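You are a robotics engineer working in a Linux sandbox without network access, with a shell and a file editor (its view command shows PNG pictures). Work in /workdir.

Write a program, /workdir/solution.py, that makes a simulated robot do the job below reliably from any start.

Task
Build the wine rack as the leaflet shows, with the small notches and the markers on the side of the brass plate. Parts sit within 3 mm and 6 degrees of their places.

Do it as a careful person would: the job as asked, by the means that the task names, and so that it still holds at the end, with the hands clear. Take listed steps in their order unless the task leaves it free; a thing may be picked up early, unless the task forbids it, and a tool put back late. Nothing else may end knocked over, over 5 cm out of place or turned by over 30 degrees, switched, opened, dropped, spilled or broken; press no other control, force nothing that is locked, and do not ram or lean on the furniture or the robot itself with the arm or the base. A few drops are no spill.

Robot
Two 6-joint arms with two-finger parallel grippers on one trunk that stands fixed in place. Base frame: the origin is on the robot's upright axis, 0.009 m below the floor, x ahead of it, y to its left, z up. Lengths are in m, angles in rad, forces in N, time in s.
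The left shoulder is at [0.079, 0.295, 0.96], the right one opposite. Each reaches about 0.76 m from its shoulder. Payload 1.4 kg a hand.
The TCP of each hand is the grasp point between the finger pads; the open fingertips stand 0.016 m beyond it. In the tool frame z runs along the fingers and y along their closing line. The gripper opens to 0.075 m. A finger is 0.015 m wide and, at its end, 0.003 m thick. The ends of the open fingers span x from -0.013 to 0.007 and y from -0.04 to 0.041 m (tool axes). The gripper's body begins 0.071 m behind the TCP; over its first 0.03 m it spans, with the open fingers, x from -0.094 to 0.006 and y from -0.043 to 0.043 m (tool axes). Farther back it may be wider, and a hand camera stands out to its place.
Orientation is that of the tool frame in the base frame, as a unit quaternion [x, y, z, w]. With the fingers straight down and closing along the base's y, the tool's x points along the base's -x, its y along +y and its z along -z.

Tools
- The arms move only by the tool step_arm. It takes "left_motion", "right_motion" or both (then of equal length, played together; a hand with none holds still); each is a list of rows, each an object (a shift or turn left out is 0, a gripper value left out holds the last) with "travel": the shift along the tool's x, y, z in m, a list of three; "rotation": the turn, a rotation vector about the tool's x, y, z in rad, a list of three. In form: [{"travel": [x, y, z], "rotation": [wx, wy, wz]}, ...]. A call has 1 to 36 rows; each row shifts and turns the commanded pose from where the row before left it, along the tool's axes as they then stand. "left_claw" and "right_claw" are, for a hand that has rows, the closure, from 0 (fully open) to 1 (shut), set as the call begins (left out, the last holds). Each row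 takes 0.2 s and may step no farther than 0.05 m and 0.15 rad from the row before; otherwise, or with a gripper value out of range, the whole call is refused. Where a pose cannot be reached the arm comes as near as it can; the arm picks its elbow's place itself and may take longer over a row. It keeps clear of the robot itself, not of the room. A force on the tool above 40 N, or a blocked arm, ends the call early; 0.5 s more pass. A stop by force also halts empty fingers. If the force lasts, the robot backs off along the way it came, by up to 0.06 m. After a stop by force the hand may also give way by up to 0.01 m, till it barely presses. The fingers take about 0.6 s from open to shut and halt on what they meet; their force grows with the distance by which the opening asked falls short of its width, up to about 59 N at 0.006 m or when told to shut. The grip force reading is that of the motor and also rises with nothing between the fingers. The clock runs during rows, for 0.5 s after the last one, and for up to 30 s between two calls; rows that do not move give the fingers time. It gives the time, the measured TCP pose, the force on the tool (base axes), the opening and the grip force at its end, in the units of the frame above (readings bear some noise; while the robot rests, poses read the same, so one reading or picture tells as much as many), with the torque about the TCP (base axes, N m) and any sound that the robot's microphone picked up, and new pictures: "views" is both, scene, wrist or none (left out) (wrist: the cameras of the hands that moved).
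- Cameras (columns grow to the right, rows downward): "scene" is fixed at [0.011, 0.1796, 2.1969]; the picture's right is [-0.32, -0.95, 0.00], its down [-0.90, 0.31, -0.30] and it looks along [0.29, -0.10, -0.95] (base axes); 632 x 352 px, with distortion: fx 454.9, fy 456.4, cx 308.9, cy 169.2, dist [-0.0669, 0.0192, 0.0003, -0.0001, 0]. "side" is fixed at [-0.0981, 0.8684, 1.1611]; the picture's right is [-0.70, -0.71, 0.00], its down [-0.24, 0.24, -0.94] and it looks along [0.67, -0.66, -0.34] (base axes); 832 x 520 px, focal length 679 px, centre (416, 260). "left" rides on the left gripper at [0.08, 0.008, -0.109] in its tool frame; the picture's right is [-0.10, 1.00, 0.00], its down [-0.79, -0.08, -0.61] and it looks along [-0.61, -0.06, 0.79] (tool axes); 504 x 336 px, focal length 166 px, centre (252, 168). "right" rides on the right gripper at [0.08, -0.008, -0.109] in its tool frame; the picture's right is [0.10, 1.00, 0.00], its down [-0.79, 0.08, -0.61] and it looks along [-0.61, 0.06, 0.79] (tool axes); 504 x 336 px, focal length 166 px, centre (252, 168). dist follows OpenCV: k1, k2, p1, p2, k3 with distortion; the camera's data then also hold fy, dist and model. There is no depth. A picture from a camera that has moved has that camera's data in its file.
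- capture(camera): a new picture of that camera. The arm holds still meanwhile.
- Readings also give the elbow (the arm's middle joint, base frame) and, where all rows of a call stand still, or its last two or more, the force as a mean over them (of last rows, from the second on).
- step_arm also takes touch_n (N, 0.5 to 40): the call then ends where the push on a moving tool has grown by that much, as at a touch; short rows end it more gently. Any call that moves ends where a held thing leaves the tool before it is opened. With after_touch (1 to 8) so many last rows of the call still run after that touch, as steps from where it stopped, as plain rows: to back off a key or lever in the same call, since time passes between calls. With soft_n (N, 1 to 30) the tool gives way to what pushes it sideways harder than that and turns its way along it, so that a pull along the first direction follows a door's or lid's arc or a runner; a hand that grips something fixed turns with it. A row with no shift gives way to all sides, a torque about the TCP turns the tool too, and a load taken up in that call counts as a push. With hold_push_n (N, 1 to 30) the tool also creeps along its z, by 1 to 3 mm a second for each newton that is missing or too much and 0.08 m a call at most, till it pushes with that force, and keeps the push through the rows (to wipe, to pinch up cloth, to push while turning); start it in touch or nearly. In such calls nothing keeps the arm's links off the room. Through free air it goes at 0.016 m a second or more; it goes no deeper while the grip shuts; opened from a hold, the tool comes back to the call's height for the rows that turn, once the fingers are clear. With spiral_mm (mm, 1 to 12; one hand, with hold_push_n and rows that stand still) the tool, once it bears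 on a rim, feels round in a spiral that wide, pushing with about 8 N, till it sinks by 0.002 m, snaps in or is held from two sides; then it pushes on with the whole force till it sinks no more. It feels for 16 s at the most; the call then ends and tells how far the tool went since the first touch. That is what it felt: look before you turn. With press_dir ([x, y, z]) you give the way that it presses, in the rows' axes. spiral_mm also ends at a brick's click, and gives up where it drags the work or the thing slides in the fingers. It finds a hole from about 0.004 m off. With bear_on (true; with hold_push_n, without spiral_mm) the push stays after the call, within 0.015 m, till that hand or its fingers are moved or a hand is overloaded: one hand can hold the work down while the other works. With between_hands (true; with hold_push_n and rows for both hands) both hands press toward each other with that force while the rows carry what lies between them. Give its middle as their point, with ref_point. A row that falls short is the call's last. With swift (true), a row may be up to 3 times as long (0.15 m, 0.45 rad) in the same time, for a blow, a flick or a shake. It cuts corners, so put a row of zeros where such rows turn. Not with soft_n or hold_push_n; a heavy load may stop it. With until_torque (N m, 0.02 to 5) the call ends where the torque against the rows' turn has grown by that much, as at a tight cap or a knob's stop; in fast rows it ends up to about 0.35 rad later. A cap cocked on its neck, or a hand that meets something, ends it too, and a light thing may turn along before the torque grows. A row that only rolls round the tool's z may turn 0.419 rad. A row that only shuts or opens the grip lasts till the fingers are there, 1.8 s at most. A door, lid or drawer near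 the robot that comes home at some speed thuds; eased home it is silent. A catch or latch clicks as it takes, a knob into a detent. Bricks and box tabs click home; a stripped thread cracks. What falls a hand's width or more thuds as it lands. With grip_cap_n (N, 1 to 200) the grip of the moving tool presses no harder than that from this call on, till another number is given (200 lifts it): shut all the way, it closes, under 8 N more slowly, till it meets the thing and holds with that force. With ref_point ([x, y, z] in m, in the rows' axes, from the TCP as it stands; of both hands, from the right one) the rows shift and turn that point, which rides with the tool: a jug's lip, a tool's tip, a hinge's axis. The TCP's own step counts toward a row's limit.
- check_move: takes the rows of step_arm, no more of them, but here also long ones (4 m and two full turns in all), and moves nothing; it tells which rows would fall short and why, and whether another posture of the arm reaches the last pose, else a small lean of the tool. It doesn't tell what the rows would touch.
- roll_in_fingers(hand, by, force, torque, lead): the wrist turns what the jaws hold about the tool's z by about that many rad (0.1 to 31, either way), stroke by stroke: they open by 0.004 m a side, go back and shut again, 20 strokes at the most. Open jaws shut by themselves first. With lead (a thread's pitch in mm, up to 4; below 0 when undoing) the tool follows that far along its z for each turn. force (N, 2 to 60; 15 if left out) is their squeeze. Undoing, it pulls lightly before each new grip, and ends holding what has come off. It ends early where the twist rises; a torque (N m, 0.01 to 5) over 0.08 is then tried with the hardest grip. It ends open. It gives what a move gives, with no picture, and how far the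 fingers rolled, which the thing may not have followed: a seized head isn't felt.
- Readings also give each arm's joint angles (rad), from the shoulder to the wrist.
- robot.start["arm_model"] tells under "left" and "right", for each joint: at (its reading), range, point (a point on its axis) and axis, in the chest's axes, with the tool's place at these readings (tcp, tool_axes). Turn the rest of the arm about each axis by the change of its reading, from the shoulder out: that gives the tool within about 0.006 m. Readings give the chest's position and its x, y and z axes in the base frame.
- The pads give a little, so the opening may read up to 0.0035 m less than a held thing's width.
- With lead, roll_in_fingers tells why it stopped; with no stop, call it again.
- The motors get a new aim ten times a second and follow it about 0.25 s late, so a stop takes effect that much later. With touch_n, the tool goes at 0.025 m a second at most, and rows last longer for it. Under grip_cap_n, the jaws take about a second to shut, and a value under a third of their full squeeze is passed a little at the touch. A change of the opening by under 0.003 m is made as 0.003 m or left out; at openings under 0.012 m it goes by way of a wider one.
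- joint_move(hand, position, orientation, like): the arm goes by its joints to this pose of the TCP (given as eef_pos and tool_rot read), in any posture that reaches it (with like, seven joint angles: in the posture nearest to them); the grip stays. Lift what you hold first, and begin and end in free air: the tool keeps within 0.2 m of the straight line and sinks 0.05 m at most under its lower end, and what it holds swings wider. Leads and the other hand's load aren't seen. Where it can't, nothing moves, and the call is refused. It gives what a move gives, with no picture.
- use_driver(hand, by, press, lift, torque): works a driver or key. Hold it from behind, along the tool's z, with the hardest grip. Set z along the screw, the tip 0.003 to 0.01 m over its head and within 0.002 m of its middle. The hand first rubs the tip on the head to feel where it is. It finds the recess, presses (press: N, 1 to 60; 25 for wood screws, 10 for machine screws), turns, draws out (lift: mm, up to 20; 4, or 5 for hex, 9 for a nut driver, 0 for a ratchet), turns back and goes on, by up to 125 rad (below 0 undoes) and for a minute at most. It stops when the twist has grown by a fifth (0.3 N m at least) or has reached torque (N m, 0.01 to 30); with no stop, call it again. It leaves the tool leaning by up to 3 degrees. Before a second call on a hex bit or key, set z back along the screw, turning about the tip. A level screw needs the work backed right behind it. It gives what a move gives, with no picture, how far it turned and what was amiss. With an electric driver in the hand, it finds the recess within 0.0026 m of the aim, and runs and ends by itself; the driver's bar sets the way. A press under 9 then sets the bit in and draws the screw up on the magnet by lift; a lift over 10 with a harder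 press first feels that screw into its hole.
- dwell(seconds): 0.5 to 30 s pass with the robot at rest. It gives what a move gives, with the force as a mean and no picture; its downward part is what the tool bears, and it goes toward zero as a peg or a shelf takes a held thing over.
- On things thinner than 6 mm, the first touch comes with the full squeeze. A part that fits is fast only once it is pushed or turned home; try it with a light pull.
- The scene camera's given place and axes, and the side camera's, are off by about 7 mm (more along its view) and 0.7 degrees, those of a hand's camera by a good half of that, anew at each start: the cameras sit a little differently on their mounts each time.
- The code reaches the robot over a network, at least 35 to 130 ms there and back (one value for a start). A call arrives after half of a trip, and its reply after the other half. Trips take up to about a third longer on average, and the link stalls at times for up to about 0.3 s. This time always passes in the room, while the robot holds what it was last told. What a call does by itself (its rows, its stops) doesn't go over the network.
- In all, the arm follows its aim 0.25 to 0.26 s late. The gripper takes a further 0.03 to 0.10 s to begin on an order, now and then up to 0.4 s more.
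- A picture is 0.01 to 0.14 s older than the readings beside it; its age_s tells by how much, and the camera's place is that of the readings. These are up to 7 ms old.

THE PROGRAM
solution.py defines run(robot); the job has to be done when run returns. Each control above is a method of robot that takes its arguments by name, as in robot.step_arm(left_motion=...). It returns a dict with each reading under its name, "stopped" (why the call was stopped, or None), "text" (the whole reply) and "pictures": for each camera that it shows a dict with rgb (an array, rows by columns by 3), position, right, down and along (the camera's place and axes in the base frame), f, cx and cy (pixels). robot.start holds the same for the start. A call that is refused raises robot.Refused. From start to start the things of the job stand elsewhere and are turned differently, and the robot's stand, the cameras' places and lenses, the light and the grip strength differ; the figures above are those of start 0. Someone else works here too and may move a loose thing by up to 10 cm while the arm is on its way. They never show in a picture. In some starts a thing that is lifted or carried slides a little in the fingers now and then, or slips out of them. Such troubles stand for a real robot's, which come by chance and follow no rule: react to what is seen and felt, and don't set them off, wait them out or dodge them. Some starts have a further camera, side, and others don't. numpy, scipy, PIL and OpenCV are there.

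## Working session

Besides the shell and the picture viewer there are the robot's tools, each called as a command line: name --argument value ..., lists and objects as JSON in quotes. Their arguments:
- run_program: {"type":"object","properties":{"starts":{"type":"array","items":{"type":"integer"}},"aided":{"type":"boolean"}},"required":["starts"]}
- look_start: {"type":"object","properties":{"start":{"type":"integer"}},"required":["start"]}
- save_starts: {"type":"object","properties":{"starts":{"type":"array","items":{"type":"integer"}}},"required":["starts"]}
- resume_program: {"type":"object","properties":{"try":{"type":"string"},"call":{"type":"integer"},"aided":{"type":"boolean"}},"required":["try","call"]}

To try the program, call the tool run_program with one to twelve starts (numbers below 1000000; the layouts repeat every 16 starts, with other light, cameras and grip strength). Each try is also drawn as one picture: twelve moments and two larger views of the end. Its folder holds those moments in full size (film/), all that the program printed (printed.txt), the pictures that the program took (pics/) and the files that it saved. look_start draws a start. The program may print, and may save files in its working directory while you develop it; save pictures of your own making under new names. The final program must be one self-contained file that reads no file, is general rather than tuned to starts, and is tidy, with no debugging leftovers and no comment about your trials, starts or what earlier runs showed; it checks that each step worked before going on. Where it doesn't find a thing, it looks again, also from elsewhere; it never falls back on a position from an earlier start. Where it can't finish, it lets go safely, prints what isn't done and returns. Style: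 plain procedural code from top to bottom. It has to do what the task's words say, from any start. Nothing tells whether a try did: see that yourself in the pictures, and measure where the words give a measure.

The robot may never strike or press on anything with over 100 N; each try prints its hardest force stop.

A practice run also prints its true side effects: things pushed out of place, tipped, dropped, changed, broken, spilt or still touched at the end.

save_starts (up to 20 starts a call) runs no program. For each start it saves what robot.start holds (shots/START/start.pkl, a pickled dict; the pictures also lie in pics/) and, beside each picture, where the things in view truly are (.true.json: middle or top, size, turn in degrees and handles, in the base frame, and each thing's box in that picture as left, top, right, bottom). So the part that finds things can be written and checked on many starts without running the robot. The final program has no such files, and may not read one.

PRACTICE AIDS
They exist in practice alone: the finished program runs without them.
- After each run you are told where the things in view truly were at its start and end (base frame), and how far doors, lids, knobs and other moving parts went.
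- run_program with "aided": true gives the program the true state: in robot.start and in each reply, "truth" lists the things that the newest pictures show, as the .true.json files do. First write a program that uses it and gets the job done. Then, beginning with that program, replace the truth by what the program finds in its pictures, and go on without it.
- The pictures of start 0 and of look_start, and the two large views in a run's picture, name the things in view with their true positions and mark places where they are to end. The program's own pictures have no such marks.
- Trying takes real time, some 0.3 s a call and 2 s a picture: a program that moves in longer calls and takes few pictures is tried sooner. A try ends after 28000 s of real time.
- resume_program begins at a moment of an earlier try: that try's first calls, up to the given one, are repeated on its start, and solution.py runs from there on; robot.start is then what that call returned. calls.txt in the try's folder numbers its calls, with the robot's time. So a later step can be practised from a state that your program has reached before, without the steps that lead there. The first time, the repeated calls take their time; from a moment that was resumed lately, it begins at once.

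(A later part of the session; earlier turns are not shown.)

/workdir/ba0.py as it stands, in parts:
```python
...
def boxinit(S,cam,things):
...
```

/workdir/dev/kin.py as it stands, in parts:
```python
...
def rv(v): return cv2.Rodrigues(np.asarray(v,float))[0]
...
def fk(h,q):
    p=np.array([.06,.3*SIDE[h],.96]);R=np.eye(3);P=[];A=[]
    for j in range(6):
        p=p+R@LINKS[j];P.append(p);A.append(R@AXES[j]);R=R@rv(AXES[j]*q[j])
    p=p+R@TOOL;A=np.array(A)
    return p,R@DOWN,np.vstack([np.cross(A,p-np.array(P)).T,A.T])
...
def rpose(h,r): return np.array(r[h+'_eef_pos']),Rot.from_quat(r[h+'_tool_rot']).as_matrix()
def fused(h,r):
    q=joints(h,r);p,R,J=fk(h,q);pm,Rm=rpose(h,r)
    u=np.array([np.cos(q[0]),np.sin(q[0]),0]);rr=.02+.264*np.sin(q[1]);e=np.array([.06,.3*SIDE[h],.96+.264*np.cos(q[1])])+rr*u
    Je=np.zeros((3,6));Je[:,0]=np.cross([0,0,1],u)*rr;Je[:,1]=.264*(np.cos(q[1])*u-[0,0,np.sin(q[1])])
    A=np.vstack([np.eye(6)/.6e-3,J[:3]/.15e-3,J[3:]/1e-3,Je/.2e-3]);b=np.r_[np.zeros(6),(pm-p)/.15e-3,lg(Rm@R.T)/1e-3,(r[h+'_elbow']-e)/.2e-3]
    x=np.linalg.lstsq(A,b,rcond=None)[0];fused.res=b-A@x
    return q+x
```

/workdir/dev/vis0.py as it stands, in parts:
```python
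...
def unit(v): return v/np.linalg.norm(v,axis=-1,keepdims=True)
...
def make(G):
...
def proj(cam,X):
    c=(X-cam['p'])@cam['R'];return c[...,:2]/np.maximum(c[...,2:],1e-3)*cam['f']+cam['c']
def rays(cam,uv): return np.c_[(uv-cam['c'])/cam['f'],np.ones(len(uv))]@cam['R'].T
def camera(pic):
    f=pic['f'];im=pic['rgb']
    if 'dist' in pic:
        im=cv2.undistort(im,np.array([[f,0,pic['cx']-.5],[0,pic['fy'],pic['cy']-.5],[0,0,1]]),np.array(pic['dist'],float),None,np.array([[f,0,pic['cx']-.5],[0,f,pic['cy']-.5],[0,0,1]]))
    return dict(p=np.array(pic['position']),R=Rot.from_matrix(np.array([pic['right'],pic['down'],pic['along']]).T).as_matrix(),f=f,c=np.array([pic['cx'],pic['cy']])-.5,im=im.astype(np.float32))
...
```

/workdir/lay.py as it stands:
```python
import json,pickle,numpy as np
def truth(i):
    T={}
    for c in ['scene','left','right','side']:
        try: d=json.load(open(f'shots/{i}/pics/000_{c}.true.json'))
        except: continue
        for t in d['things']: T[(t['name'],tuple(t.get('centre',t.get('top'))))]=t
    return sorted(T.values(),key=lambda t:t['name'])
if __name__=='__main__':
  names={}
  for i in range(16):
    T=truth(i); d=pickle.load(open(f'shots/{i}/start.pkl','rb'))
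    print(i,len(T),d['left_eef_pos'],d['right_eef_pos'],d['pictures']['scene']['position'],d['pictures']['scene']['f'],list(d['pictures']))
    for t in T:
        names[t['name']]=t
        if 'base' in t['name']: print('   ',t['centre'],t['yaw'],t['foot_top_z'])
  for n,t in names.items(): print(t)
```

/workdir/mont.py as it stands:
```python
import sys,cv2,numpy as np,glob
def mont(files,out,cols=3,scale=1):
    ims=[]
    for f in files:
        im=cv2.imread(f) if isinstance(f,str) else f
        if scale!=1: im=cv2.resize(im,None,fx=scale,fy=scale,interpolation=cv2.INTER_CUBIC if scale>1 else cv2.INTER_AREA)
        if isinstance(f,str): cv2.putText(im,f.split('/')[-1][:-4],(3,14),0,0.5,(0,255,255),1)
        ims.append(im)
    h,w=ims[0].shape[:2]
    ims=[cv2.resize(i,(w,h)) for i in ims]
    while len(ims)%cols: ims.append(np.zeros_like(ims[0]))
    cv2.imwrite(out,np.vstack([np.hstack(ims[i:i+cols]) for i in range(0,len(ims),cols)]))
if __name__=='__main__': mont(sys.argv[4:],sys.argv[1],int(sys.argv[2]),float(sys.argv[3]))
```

```bash
cd /workdir
cat > g1.py <<'E'
from ba0 import *
from mont import mont
S=make(G)
def bp(cam,uv,z):
    d=rays(cam,np.array(uv,float));return (cam['p']+d*((z-cam['p'][2])/d[:,2:])).round(3).tolist()
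def cm(s,n):
    d=pickle.load(open(f'shots/{s}/start.pkl','rb'));cam=camera(d['pictures'][n]);boxinit(S,cam,json.load(open(f'shots/{s}/pics/000_{n}.true.json'))['things']);return cam
c=cm(0,'scene');print('wall',bp(c,[[432,160],[535,350]],0.009),'table',bp(c,[[50,132],[126,316],[447,137]],.749))
def tri(cs,us):
    A=np.zeros((3,3));b=np.zeros(3)
    for c,u in zip(cs,us):
        d=unit(rays(c,np.array([u],float)))[0];M=np.eye(3)-np.outer(d,d);A+=M;b+=M@c['p']
    return np.linalg.solve(A,b)
print('shelf corner',tri([cm(1,'side'),cm(2,'side'),cm(3,'side'),cm(4,'side')],[[503,378],[1497-832,296],[442,889-520],[1528-832,898-520]]),tri([cm(1,'side'),cm(2,'side'),cm(3,'side')],[[500,410],[1492-832,331],[442,923-520]]))
print('leaf',[tri([cm(0,'side'),cm(0,'scene')],u) for u in([[219,348],[149,163]],[[115,136],[98,88]],[[330,101],[225,28]])])
print('head',tri([cm(s,'scene') for s in(0,1,3,8,9)],[[425,290],[1160-632,20],[1078-632,578-352],[388,238],[1185-632,85]]))
FING=np.array([[.005,0,.016],[-.009,0,.016],[.005,.003,.016],[-.009,.003,.016],[.006,0,-.07],[-.094,0,-.07],[-.094,0,-.055],[-.094,.023,-.055],[.006,.023,-.047],[.006,.023,-.07],[-.094,.023,-.07]])
BALLS=[[.089,.007,-.121,.017],[-.044,0,-.11,.03],[-.044,0,-.15,.03],[-.044,0,-.19,.03]]
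def overlay(cam,p,R,w,z,q=None):
    im=cv2.resize(cam['im'].astype(np.uint8)[...,::-1],None,fx=z,fy=z)
    for s in(-1,1):
        X=((FING+[0,w/2,0])*[1,s,1])@R.T+p;cv2.polylines(im,[cv2.convexHull(((proj(cam,X)+.5)*z).astype(np.int32))],True,(0,255,0))
    X=np.array([[x,y,zz] for x in(-.092,.006) for y in(-.045,.045) for zz in(-.09,-.062)])@R.T+p;cv2.polylines(im,[cv2.convexHull(((proj(cam,X)+.5)*z).astype(np.int32))],True,(0,255,255))
    if q is not None:
      a5=fk('left',q)[2][3:,4]
      for X,r in [(R@b[:3]+p,b[3]) for b in np.array(BALLS)]+[(R@[-.044,0,-.1663]+p+.065*a5,.04)]:
        cv2.circle(im,tuple((proj(cam,X)*z).astype(int).tolist()),int(r*z*cam['f']/np.linalg.norm(X-cam['p'])),(255,0,255))
    return im
L=pickle.load(open('runs/007_start0/log.pkl','rb'));c0=cm(0,'side');ims=[]
for l in L:
    if l[0]=='side':
        cam=dict(c0,im=l[1]['pictures']['side']['rgb']);q=fused('left',l[2])+[0,0.004,0,-.072,-.003,.015];p,R,_=fk('left',q);B=rv([.008,-.007,0]);s=np.array([.06,.3,.92])
        ims.append(overlay(cam,B@(p-s)+s+[-.016,.001,.002],B@R,.075,1,q)[:400,150:650])
views=pickle.load(open('ba0.pkl','rb'))[0]
for c in [views[i] for i in(0,2,3)]:
    p,R=rpose('left',c['r']);cam=dict(c,p=c['p0']+R@[.0054,-.0045,-.0044],R=rv(R@[.0038,-.0012,.0008])@c['R0']);ims.append(overlay(cam,p,R,c['r']['left_width'],2)[200:,200:790])
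mont(ims,'v/a.png',3)
E
python3 g1.py
```

```text
wall [[0.503, -0.686, 0.009], [-0.48, -0.767, 0.009]] table [[0.857, 0.8, 0.749], [0.185, 0.683, 0.749], [0.404, -0.481, 0.749]]
shelf corner [0.1465 0.4425 0.8657] [0.161  0.4327 0.7986]
leaf [array([0.6379, 0.5049, 0.7544]), array([0.8018, 0.5331, 1.0104]), array([0.875 , 0.1295, 1.0139])]
head [-0.0126  0.0051  1.5226]
```

View /workdir/v/a.png

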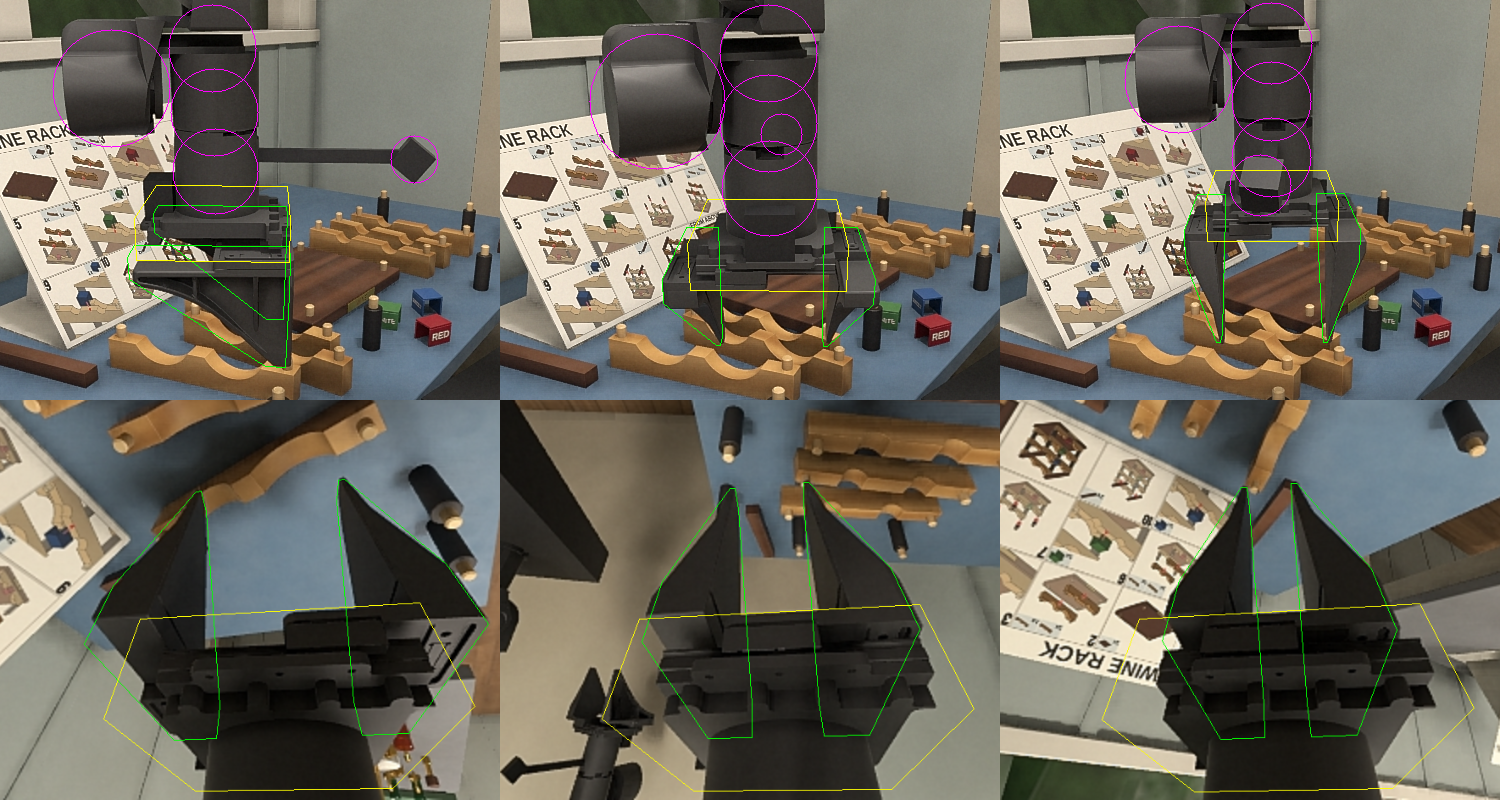

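```bash
cd /workdir && ls && cat dev/kin.py && cat dev/basic.py
```

```text
a1.py
a2.py
ba0.pkl
ba0.py
ba0.txt
ba1.py
ba12.pkl
ba12.txt
ba15.pkl
ba15.txt
ba5.pkl
ba5.txt
boxpnp.py
col.pkl
col0.py
col1.py
col2.py
dev
g1.py
k0.py
km.py
km2.py
lay.py
mont.py
pics
runs
shots
solution.py
start0
v
import numpy as np
from scipy.spatial.transform import Rotation as Rot
import cv2
np.set_printoptions(precision=4,suppress=True,linewidth=170)
DOWN=np.diag([-1.,1,-1])
SIDE={'left':1.,'right':-1.}
def rv(v): return cv2.Rodrigues(np.asarray(v,float))[0]
def lg(R): return Rot.from_matrix(R).as_rotvec()
LINKS=np.array([[0,0,0],[.02,0,0],[0,0,.264],[.245,0,.06],[0,0,-.074],[0,0,0]])
AXES=np.array([[0,0,1.],[0,1,0],[0,1,0],[0,1,0],[1,0,0],[0,0,1]])
TOOL=np.array([-.044,0,-.1663])
def fk(h,q):
    p=np.array([.06,.3*SIDE[h],.96]);R=np.eye(3);P=[];A=[]
    for j in range(6):
        p=p+R@LINKS[j];P.append(p);A.append(R@AXES[j]);R=R@rv(AXES[j]*q[j])
    p=p+R@TOOL;A=np.array(A)
    return p,R@DOWN,np.vstack([np.cross(A,p-np.array(P)).T,A.T])
def ik(h,p,R):
    R=R@DOWN;w=p-R@TOOL-[.06,.3*SIDE[h],.96]
    q1=np.arctan2(w[1],w[0]);M=rv([0,0,-q1])@R
    a=np.arctan2(M[0,2],M[2,2]);q5=-np.arcsin(M[1,2]);q6=np.arctan2(M[1,0],M[1,1])
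    x=np.hypot(w[0],w[1])-.02+.074*np.sin(a);z=w[2]+.074*np.cos(a)
    l1,l2=.264,np.hypot(.245,.06);c=(x*x+z*z-l1*l1-l2*l2)/(2*l1*l2)
    e=np.arccos(np.clip(c,-1,1));q2=np.arctan2(x,z)-np.arctan2(l2*np.sin(e),l1+l2*np.cos(e));q3=e-np.arctan2(.245,.06)
    return np.array([q1,q2,q3,a-q2-q3,q5,q6])
def joints(h,r):
    j=r[h+'_joint angles'];s=SIDE[h]
    return np.array([-s*j[0],j[1],j[3]-np.pi/2,j[4]-np.pi/2,s*(j[5]-np.pi/2),s*j[6]])
def rpose(h,r): return np.array(r[h+'_eef_pos']),Rot.from_quat(r[h+'_tool_rot']).as_matrix()
def fused(h,r):
    q=joints(h,r);p,R,J=fk(h,q);pm,Rm=rpose(h,r)
    u=np.array([np.cos(q[0]),np.sin(q[0]),0]);rr=.02+.264*np.sin(q[1]);e=np.array([.06,.3*SIDE[h],.96+.264*np.cos(q[1])])+rr*u
    Je=np.zeros((3,6));Je[:,0]=np.cross([0,0,1],u)*rr;Je[:,1]=.264*(np.cos(q[1])*u-[0,0,np.sin(q[1])])
    A=np.vstack([np.eye(6)/.6e-3,J[:3]/.15e-3,J[3:]/1e-3,Je/.2e-3]);b=np.r_[np.zeros(6),(pm-p)/.15e-3,lg(Rm@R.T)/1e-3,(r[h+'_elbow']-e)/.2e-3]
    x=np.linalg.lstsq(A,b,rcond=None)[0];fused.res=b-A@x
    return q+x
import numpy as np, pickle, time
from scipy.spatial.transform import Rotation as Rot
np.set_printoptions(precision=4,suppress=True,linewidth=170)
DOWN=np.diag([-1.,1,-1])
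def rv(v): return Rot.from_rotvec(v).as_matrix()
def lg(R): return Rot.from_matrix(R).as_rotvec()
def tool(yaw,tilt=0,side=0):
    return rv([0,0,np.radians(yaw)])@rv([np.radians(side),0,0])@rv([0,-np.radians(tilt),0])@DOWN
S={}
LOG=[]
def init(robot):
    S['robot']=robot;S['r']=robot.start
    LOG.append(('start',robot.start))
    for h in ['left','right']: S[h]=pose(h)
def pose(h):
    r=S['r'];return np.array(r[h+'_eef_pos']),Rot.from_quat(r[h+'_tool_rot']).as_matrix()
def go(h,p,R,step=0.04,rstep=0.13,claw=None,tag='',still=0,**kw):
    p0,R0=S[h];p=np.array(p,float);w=lg(R0.T@R)
    n=int(max(1,np.ceil(np.linalg.norm(p-p0)/step),np.ceil(np.linalg.norm(w)/rstep)))
    rows=[{'travel':((R0@rv(w*i/n)).T@(p-p0)/n).tolist(),'rotation':(w/n).tolist()} for i in range(n)]+[{'travel':[0,0,0]}]*still
    kw[h+'_motion']=rows
    if claw is not None: kw[h+'_claw']=claw
    r=S['r']=S['robot'].step_arm(**kw)
    S[h]=(p,R)
    pm,Rm=pose(h)
    LOG.append((tag,r,h,p,R))
    print(tag,h,'cmd',p,'err',(pm-p)*1000,np.degrees(lg(Rm@R.T)).round(2),'F',r[h+'_contact_force'],r[h+'_wrist_torque'],r[h+'_width'],r['stopped'],r['time_s'])
    return r
def save():
    pickle.dump(LOG,open('log.pkl','wb'))
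def goc(h,p,R,n=2,**kw):
    p=np.array(p,float)
    go(h,p,R)
    for i in range(n):
        pm,Rm=pose(h);pc,Rc=S[h]
        r=go(h,pc+p-pm,R@Rm.T@Rc,**(kw if i==n-1 else {}))
    return r
```

```bash
cd /workdir && cat dev/vis0.py && cat km.py && cat km2.py
```

```text
from kin import *
NONE,TABLE,OAK,DOWEL,WALNUT,BLACK,RED,GREEN,BLUE,BRASS,HAND=range(11)
G=dict(pegr=.006,pegh=.014,cham=.0015,px=.106,py=.078,baset=.022,railh=.040,posth=.058,postr=.012,nx=.048,bR=.042,bD=.019,nR=.016,nD=.012,
       barl=.18,barw=.024,barh=.018,raill=.24,railw=.024,basel=.26,basew=.2,ml=.036,mw=.031,mh=.029,mt=.003,mtop=.004,nx2=.048)
def unit(v): return v/np.linalg.norm(v,axis=-1,keepdims=True)
def shape(): return dict(solids=[],edges=[],tubes=[])
def add_line(s,a,b,n1,n2,mat,step=.003):
    a,b=np.array(a,float),np.array(b,float);n=max(1,int(round(np.linalg.norm(b-a)/step)))
    for k in (np.arange(n)+.5)/n: s['edges'].append(np.r_[a+k*(b-a),(b-a)/n,n1,n2,mat])
def add_box(s,lo,hi,mat,edges=True):
    E=np.eye(3);s['solids'].append((np.vstack([E,-E]),np.r_[hi,-np.array(lo)],mat))
    if edges:
      for i in range(3):
        j,k=(i+1)%3,(i+2)%3
        for sj in(-1,1):
            for sk in(-1,1):
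                c=E[j]*(hi[j] if sj>0 else lo[j])+E[k]*(hi[k] if sk>0 else lo[k])
                add_line(s,c+E[i]*lo[i],c+E[i]*hi[i],sj*E[j],sk*E[k],mat)
def add_profile(s,pts,w,mat):
    pts=np.array([[x,0,z] for x,z in pts]);d=unit(np.roll(pts,-1,0)-pts);N=np.c_[d[:,2],0*d[:,1],-d[:,0]];Y=np.array([0,1.,0])
    for i in range(len(pts)):
        for sy in(-1,1): add_line(s,pts[i]+sy*w*Y,pts[(i+1)%len(pts)]+sy*w*Y,N[i],sy*Y,mat)
        if N[i]@N[i-1]<.85: add_line(s,pts[i]-w*Y,pts[i]+w*Y,N[i],N[i-1],mat)
    return pts,N
def add_tube(s,x,y,z0,z1,r,cham,mat):
    n=16 if r<.01 else 24
    a=np.arange(n)*2*np.pi/n;N=np.c_[np.cos(a),np.sin(a),0*a];Z=np.array([0,0,1.]);c=np.array([x,y,0]);M=unit(N+Z)
    A=[N,Z,-Z];b=[N@c+r*np.cos(np.pi/n),z1,-z0]
    rings=[(r,z0,N,-Z+0*N),(r,z1,N,Z+0*N)]
    if cham:
        A.append(M);b.append((M*(c+r*N+(z1-cham)*Z)).sum(1));rings[1:]=[(r,z1-cham,N,M),(r-cham,z1,M,Z+0*N)]
    s['solids'].append((np.vstack(A),np.hstack(b),mat))
    for rr,z,n1,n2 in rings: s['edges']+=list(np.c_[c+rr*N+z*Z,np.cross(Z,N)*2*np.pi*rr/n,n1,n2,mat+0*a])
    k=int((z1-z0-cham)/.003)
    s['tubes']+=[[x,y,z0+(i+.5)*(z1-z0-cham)/k,r,mat] for i in range(k)]
def finish(s):
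    s['edges']=np.array(s['edges']);s['tubes']=np.array(s['tubes']).reshape(-1,5)
    s['lo']=s['edges'][:,:3].min(0);s['hi']=s['edges'][:,:3].max(0);return s
def make(G):
    g=type('g',(),G);S={}
    s=shape();add_box(s,[-g.basel/2,-g.basew/2,0],[g.basel/2,g.basew/2,g.baset],WALNUT)
    for i in(-1,1):
        for j in(-1,1): add_tube(s,i*g.px,j*g.py,g.baset,g.baset+g.pegh,g.pegr,g.cham,DOWEL)
    S['base']=finish(s)
    for k,R,D,nx,n in[('bottle',g.bR,g.bD,g.nx,12),('neck',g.nR,g.nD,g.nx2,10)]:
        s=shape();a=np.linspace(1,-1,n+1)*np.arccos(1-D/R);L=g.raill/2;w=g.railw/2
        arc=lambda c:[(c+R*np.sin(t),g.railh-D+R-R*np.cos(t)) for t in a]
        P,N=add_profile(s,[(-L,0),(L,0),(L,g.railh)]+arc(nx)+arc(-nx)+[(-L,g.railh)],w,OAK)
        for i in range(2,len(P)-1):
            s['solids'].append((np.array([[1,0,0],[-1,0,0],[0,1,0],[0,-1,0],[0,0,-1],N[i]]),np.array([P[i,0],-P[i+1,0],w,w,0,N[i]@P[i]]),OAK))
        for i in(-1,1): add_tube(s,i*g.px,0,g.railh,g.railh+g.pegh,g.pegr,g.cham,DOWEL)
        S[k]=finish(s)
    s=shape();add_tube(s,0,0,0,g.posth,g.postr,0,BLACK);add_tube(s,0,0,g.posth,g.posth+g.pegh,g.pegr,g.cham,DOWEL);S['post']=finish(s)
    s=shape();add_box(s,[-g.barl/2,-g.barw/2,0],[g.barl/2,g.barw/2,g.barh],WALNUT);S['bar']=finish(s)
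    for k,m in[('red',RED),('green',GREEN),('blue',BLUE)]:
        s=shape();l,w=g.ml/2,g.mw/2;add_box(s,[-l,-w,0],[l,w,g.mh],m)
        s['edges']=[e for e in s['edges'] if not(e[2]<1e-6 and abs(e[4])>0)];s['solids']=[]
        add_box(s,[-l,-w,0],[l,-w+g.mt,g.mh],m,False);add_box(s,[-l,w-g.mt,0],[l,w,g.mh],m,False);add_box(s,[-l,-w,g.mh-g.mtop],[l,w,g.mh],m,False)
        S[k]=finish(s)
    return S
def enter(A,b,o,d):
    den=d@A.T;num=b-A@o
    with np.errstate(divide='ignore',invalid='ignore'): t=num/den
    t0=np.where(den<0,t,0).max(1);t1=np.where(den>=0,t,np.inf).min(1)
    return np.where(t0<t1,t0,np.inf)
E6=np.vstack([np.eye(3),-np.eye(3)])
def cast(items,o,d):
    T=np.full(len(d),np.inf);M=np.zeros(len(d),int);I=np.full(len(d),-1)
    for i,(s,p,R) in enumerate(items):
        ol=(o-p)@R;dl=d@R
        k=np.flatnonzero(enter(E6,np.r_[s['hi'],-s['lo']]+1e-4,ol,dl)<T)
        if not len(k): continue
        dl=dl[k]
        for A,b,m in s['solids']:
            t=enter(A,b,ol,dl);w=t<T[k];T[k[w]]=t[w];M[k[w]]=m;I[k[w]]=i
    return T,M,I
def proj(cam,X):
    c=(X-cam['p'])@cam['R'];return c[...,:2]/np.maximum(c[...,2:],1e-3)*cam['f']+cam['c']
def rays(cam,uv): return np.c_[(uv-cam['c'])/cam['f'],np.ones(len(uv))]@cam['R'].T
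def camera(pic):
    f=pic['f'];im=pic['rgb']
    if 'dist' in pic:
        im=cv2.undistort(im,np.array([[f,0,pic['cx']-.5],[0,pic['fy'],pic['cy']-.5],[0,0,1]]),np.array(pic['dist'],float),None,np.array([[f,0,pic['cx']-.5],[0,f,pic['cy']-.5],[0,0,1]]))
    return dict(p=np.array(pic['position']),R=Rot.from_matrix(np.array([pic['right'],pic['down'],pic['along']]).T).as_matrix(),f=f,c=np.array([pic['cx'],pic['cy']])-.5,im=im.astype(np.float32))
def all_edges(items,cam):
    out=[]
    for i,(s,p,R) in enumerate(items):
        e=s['edges'];t=s['tubes'];o=(cam['p']-p)@R
        if len(t):
            v=o[:2]-t[:,:2];D=np.linalg.norm(v,axis=1);a0=np.arctan2(v[:,1],v[:,0]);da=np.arccos(np.minimum(t[:,3]/D,1))
            ring=lambda a:np.c_[np.cos(a),np.sin(a),0*a]
            for sg in(-1,1):
                a=a0+sg*da;e=np.vstack([e,np.c_[t[:,:3]+t[:,3:4]*ring(a),0*ring(a)+[0,0,.003],ring(a-.1),ring(a+.1),t[:,4]]])
        out.append(np.c_[e[:,:3]@R.T+p,e[:,3:6]@R.T,e[:,6:9]@R.T,e[:,9:12]@R.T,e[:,12],np.full(len(e),i)])
    return np.vstack(out)
def outline(items,cam,mask=None):
    e=all_edges(items,cam);X=e[:,:3];v=unit(cam['p']-X);f1=(e[:,6:9]*v).sum(1);f2=(e[:,9:12]*v).sum(1)
    uv=proj(cam,X);H,W=cam['im'].shape[:2];z=(X-cam['p'])@cam['R'][:,2]
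    k=np.flatnonzero(((f1>0)|(f2>0))&(z>.02)&(uv>3).all(1)&(uv<[W-4,H-4]).all(1))
    if mask is not None: k=k[~mask[uv[k,1].astype(int),uv[k,0].astype(int)]]
    k=k[cast(items,cam['p'],X[k]+3e-4*(e[k,6:9]*(f1[k,None]>0)+e[k,9:12]*(f2[k,None]>0))-cam['p'])[0]>.995]
    e,X,uv=e[k],X[k],uv[k];t=proj(cam,X+.5*e[:,3:6])-proj(cam,X-.5*e[:,3:6]);L=np.linalg.norm(t,axis=1)+1e-9;n=np.c_[t[:,1],-t[:,0]]/L[:,None]
    n*=np.where(((proj(cam,X+1e-4*(e[:,6:9]+e[:,9:12]))-uv)*n).sum(1)>0,1,-1)[:,None]
    return dict(k=k,X=X,uv=uv,n=n,L=L,mat=e[:,12].astype(int),part=e[:,13].astype(int),sil=(f1[k]>0)!=(f2[k]>0),back=cast(items,cam['p'],rays(cam,uv+1.5*n))[1],foot=(e[:,8]<-.9)|(e[:,11]<-.9))
def sample(im,uv): return cv2.remap(im,uv[...,0].astype(np.float32),uv[...,1].astype(np.float32),cv2.INTER_CUBIC,borderMode=cv2.BORDER_REPLICATE)
def search(cam,o,reach):
    s=np.arange(-reach-1.5,reach+1.6,.5);n=o['n'];t=np.c_[-n[:,1],n[:,0]];uv=o['uv'][:,None]+s[None,:,None]*n[:,None]
    pr=sum(sample(cam['im'],uv+k*t[:,None]) for k in(-1,0,1))/3
    g=np.linalg.norm(pr[:,3:]-pr[:,:-3]+pr[:,2:-1]-pr[:,1:-2],axis=2)/2;sm=(s[3:]+s[:-3])/2
    a,b,c=g[:,:-2],g[:,1:-1],g[:,2:];pk=(b>a)&(b>=c)
    pos=sm[1:-1]+.25*(a-c)/np.minimum(a-2*b+c,-1e-6)
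    sc=np.where(pk,b*b/(b*b+15**2),0);j=np.argsort(-sc,1)[:,:4]
    return np.take_along_axis(np.where(pk,pos,0),j,1),np.take_along_axis(sc,j,1)
def draw(cam,o,z=3):
    im=cv2.resize(cam['im'].clip(0,255).astype(np.uint8)[...,::-1],None,fx=z,fy=z,interpolation=cv2.INTER_CUBIC)
    for u,s in zip(o['uv'],o['sil']): cv2.circle(im,tuple(np.round(((u+.5)*z-.5)*16).astype(int).tolist()),10,(0,255,0) if s else (255,0,255),-1,cv2.LINE_AA,4)
    return im
COLOURS=[(TABLE,(0,0,0),(.035,.032,.3),-.7,1),(TABLE,(.03,-.03,-.7),(.05,.05,.3),-.7,.15),(OAK,(.41,-.54,-.1),(.06,.10,.45),-.8,1),(DOWEL,(.31,-.41,.25),(.06,.10,.4),-.87,1),
 (WALNUT,(.44,-.31,-.42),(.07,.06,.3),-.8,1),(BLACK,(.14,-.11,-1.05),(.065,.06,.27),-.7,1),(RED,(1.,-.04,-.3),(.3,.05,.35),.7,1),(RED,(.4,-.11,.45),(.15,.04,.25),0,.2),
 (GREEN,(-.19,-.53,-.1),(.09,.13,.35),.85,1),(BLUE,(-.27,.3,-.25),(.09,.1,.4),-.85,.5)]
def feats(im):
    L=np.log(im+8);return np.dstack([L[...,0]-L[...,1],L[...,2]-L[...,1],L.mean(2)])
def white(cam,z=.74):
    X=np.mgrid[.33:.7:.01,-.4:.4:.01,z:z+.001].reshape(3,-1).T;uv=proj(cam,X).astype(int);H,W=cam['im'].shape[:2];uv=uv[((uv>=0)&(uv<[W,H])).all(1)]
    f=feats(cv2.blur(cam['im'],(3,3)))[uv[:,1],uv[:,0]];f=f[f[:,2]>4.1];w=f[:,0]-f[:,1]
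    return np.median(f[w<np.percentile(w,8)+.1],0)
def classes(cam,w):
    f=(feats(cv2.GaussianBlur(cam['im'],(0,0),.5))-w).astype(np.float32);P=np.zeros((11,)+f.shape[:2],np.float32);P[NONE]=3
    for m,mu,sd,c,k in COLOURS:
        a,b,l=[(f[...,i]-mu[i])/sd[i] for i in range(3)];d=1+((a*a+b*b-2*c*a*b)/(1-c*c)+l*l)/7
        P[m]+=k/np.prod(sd)/np.sqrt(1-c*c)/(d*d*d*d*d)
    P/=P.sum(0);o,d=P[OAK].copy(),P[DOWEL].copy();P[OAK]+=.7*d;P[DOWEL]+=.6*o
    cam['P']=P
def coarse(cam,items,mask,C,pivot,rng,n=1500):
    o=outline(items,cam,None);k=np.flatnonzero(o['sil']&(o['back']!=o['mat']))
    if len(k)<30: return 0
    k=rng.choice(k,400,p=np.minimum(o['L'][k],3)/np.minimum(o['L'][k],3).sum());X=o['X'][k];N=o['n'][k];m=o['mat'][k];H,W=cam['im'].shape[:2]
    mu=np.zeros(6);Ci=np.linalg.inv(C);V=rng.multivariate_normal(mu,C,n*2)
    for blur in (4,3,2.5,2,1.5,1.2,1):
        P=np.array([cv2.GaussianBlur(p,(0,0),blur) for p in cam['P']]);P[:,mask]=0;P[:,[0,-1]]=0;P[:,:,[0,-1]]=0
        R=Rot.from_rotvec(V[:,3:]).as_matrix();uv=proj(cam,(X-pivot-V[:,None,:3])@R+pivot)
        at=lambda u:P[m,np.clip(u[...,1]+.5,0,H-1).astype(int),np.clip(u[...,0]+.5,0,W-1).astype(int)]
        sc=(at(uv-N*(blur+.5))-.8*at(uv+N*(blur+.5))).mean(1);tot=sc/sc.max()-.004*((V@Ci)*V).sum(1)
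        j=np.argsort(-tot)[:30];best=V[j[0]];V=V[rng.choice(j,n)]+rng.multivariate_normal(mu,np.cov(V[j].T)*.35+C*1e-4,n);V[0]=best
    R=rv(best[3:]);cam['p']=pivot+best[:3]+R@(cam['p']-pivot);cam['R']=R@cam['R'];return sc[j[0]]
def soft(pos,sc,d,sig):
    r=pos-d[:,None];w=sc*np.exp(-.5*(r/sig)**2);W=w.sum(1)
    return (w*r).sum(1)/(W+1e-9),W/(W+.15)
def grad(cam,o):
    c=(o['X']-cam['p'])@cam['R'];n=o['n']
    return (np.c_[n,-(n*c[:,:2]).sum(1)/c[:,2]]*cam['f']/c[:,2:])@cam['R'].T
from ba0 import *
def sk(v): return np.array([[0,-v[2],v[1]],[v[2],0,-v[0]],[-v[1],v[0],0]])
def gravity(h,q):
    p=np.zeros(3);R=np.eye(3);P=[];A=[];Rs=[]
    for j in range(6):
        p=p+R@LINKS[j];P.append(p);A.append(R@AXES[j]);R=R@rv(AXES[j]*q[j]);Rs.append(R)
    ms=[(1,1.47,[0,0,.13]),(2,.98,[.12,0,.055]),(3,.47,[.05,0,-.06]),(4,.4,[0,0,-.003]),(5,.7,[-.003,0,-.08])]
    return np.array([sum(A[j]@np.cross(P[k]+Rs[k]@c-P[j],[0,0,-9.8*m]) for k,m,c in ms if k>=j) for j in range(6)])
def data(run,h):
    views,parts,G=pickle.load(open(f'ba{run}.pkl','rb'));out=[]
    qm=np.median([c['q'] for c in views])
    for c in views:
        if c['h']!=h or c['q']<qm-.07 or c['sc']<.2: continue
        pm,Rm=rpose(h,c['r']);q=ik(h,pm,Rm);p,R,J=fk(h,q);J=J.copy();J[:3]+=np.cross(J[3:].T,c['p0']-p).T
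        e=np.r_[c['p']-c['p0'],lg(c['R']@c['R0'].T)];dq=ik(h,*c['cmd'])-q;g=gravity(h,q)
        B=np.eye(6);B[:3,3:]=-sk(c['p0']-[.06,.3*SIDE[h],.92])
        F=dict(off=J,mount=np.kron(np.eye(2),R),grav=(J*g)[:,1:5],scale=J*q,base=B,fric=J*np.clip(dq/[.005,.02,.015,.015,.012,.012],-1,1),sgn=(J*np.tanh(g/.05))[:,3:5],sin=J*np.sin(q),cos=J*np.cos(q))
        out.append((e,F,q,g,dq))
    return out
if __name__=='__main__':
  W=np.array([1]*3+[.2]*3)
  for run in [0,5,12,15]:
    for h in SIDE:
        D=data(run,h);print(run,h,len(D))
        for ks in [['off','mount'],['off','mount','grav'],['off','mount','grav','scale'],['off','mount','grav','base'],['off','mount','grav','fric'],['off','mount','grav','sgn']]:
            A=np.vstack([np.hstack([d[1][k] for k in ks])*W[:,None] for d in D]);y=np.hstack([d[0]*W for d in D]);w=np.ones(len(y))
            for i in range(8):
                x=np.linalg.solve(A.T*w@A+1e-5*np.eye(A.shape[1]),A.T*w@y);r=(y-A@x).reshape(-1,6);w=np.repeat(1/(1+(r**2).sum(1)/.003**2),6)
            print('  ',ks[-1].ljust(6),(1.48*np.median(abs(r/W),0)*[1e3,1e3,1e3,57,57,57]).round(2),(x*1000).round(1) if len(ks)==3 else (x[16:]*1000).round(1))
from km import *
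W=np.array([1]*3+[.2]*3)
sd=dict(off=[.04]*6,mount=[.005]*3+[.007]*3,grav=[.003,.003,.01,.01],base=[.015,.005,.005,.015,.015,.01],fric=[.003]*6,sgn=[.005]*2,scale=[.01]*6)
for ks in [['off','mount','base'],['off','mount','grav','base'],['off','mount','grav','base','fric'],['off','mount','grav','base','fric','sgn','scale'],['off','mount','grav','base','fric','sgn']]:
  RR=[];XX=[]
  for run in [0,5,12,15]:
    for h in SIDE:
        D=data(run,h)
        A=np.vstack([np.hstack([d[1][k] for k in ks])*W[:,None] for d in D]);y=np.hstack([d[0]*W for d in D]);w=np.ones(len(y))
        for i in range(8):
            x=np.linalg.solve(A.T*w@A+np.diag((.0004/np.hstack([sd[k] for k in ks]))**2),A.T*w@y);r=(y-A@x).reshape(-1,6);w=np.repeat(1/(1+(r**2).sum(1)/.002**2),6)
        RR.append(r);XX.append(x)
  print(ks,(1.48*np.median(abs(np.vstack(RR)/W),0)*[1e3,1e3,1e3,57,57,57]).round(2))
i=0
for k in ks:
    print(k);print((np.array(XX)[:,i:i+len(sd[k])]*1000).round(1).T);i+=len(sd[k])
```

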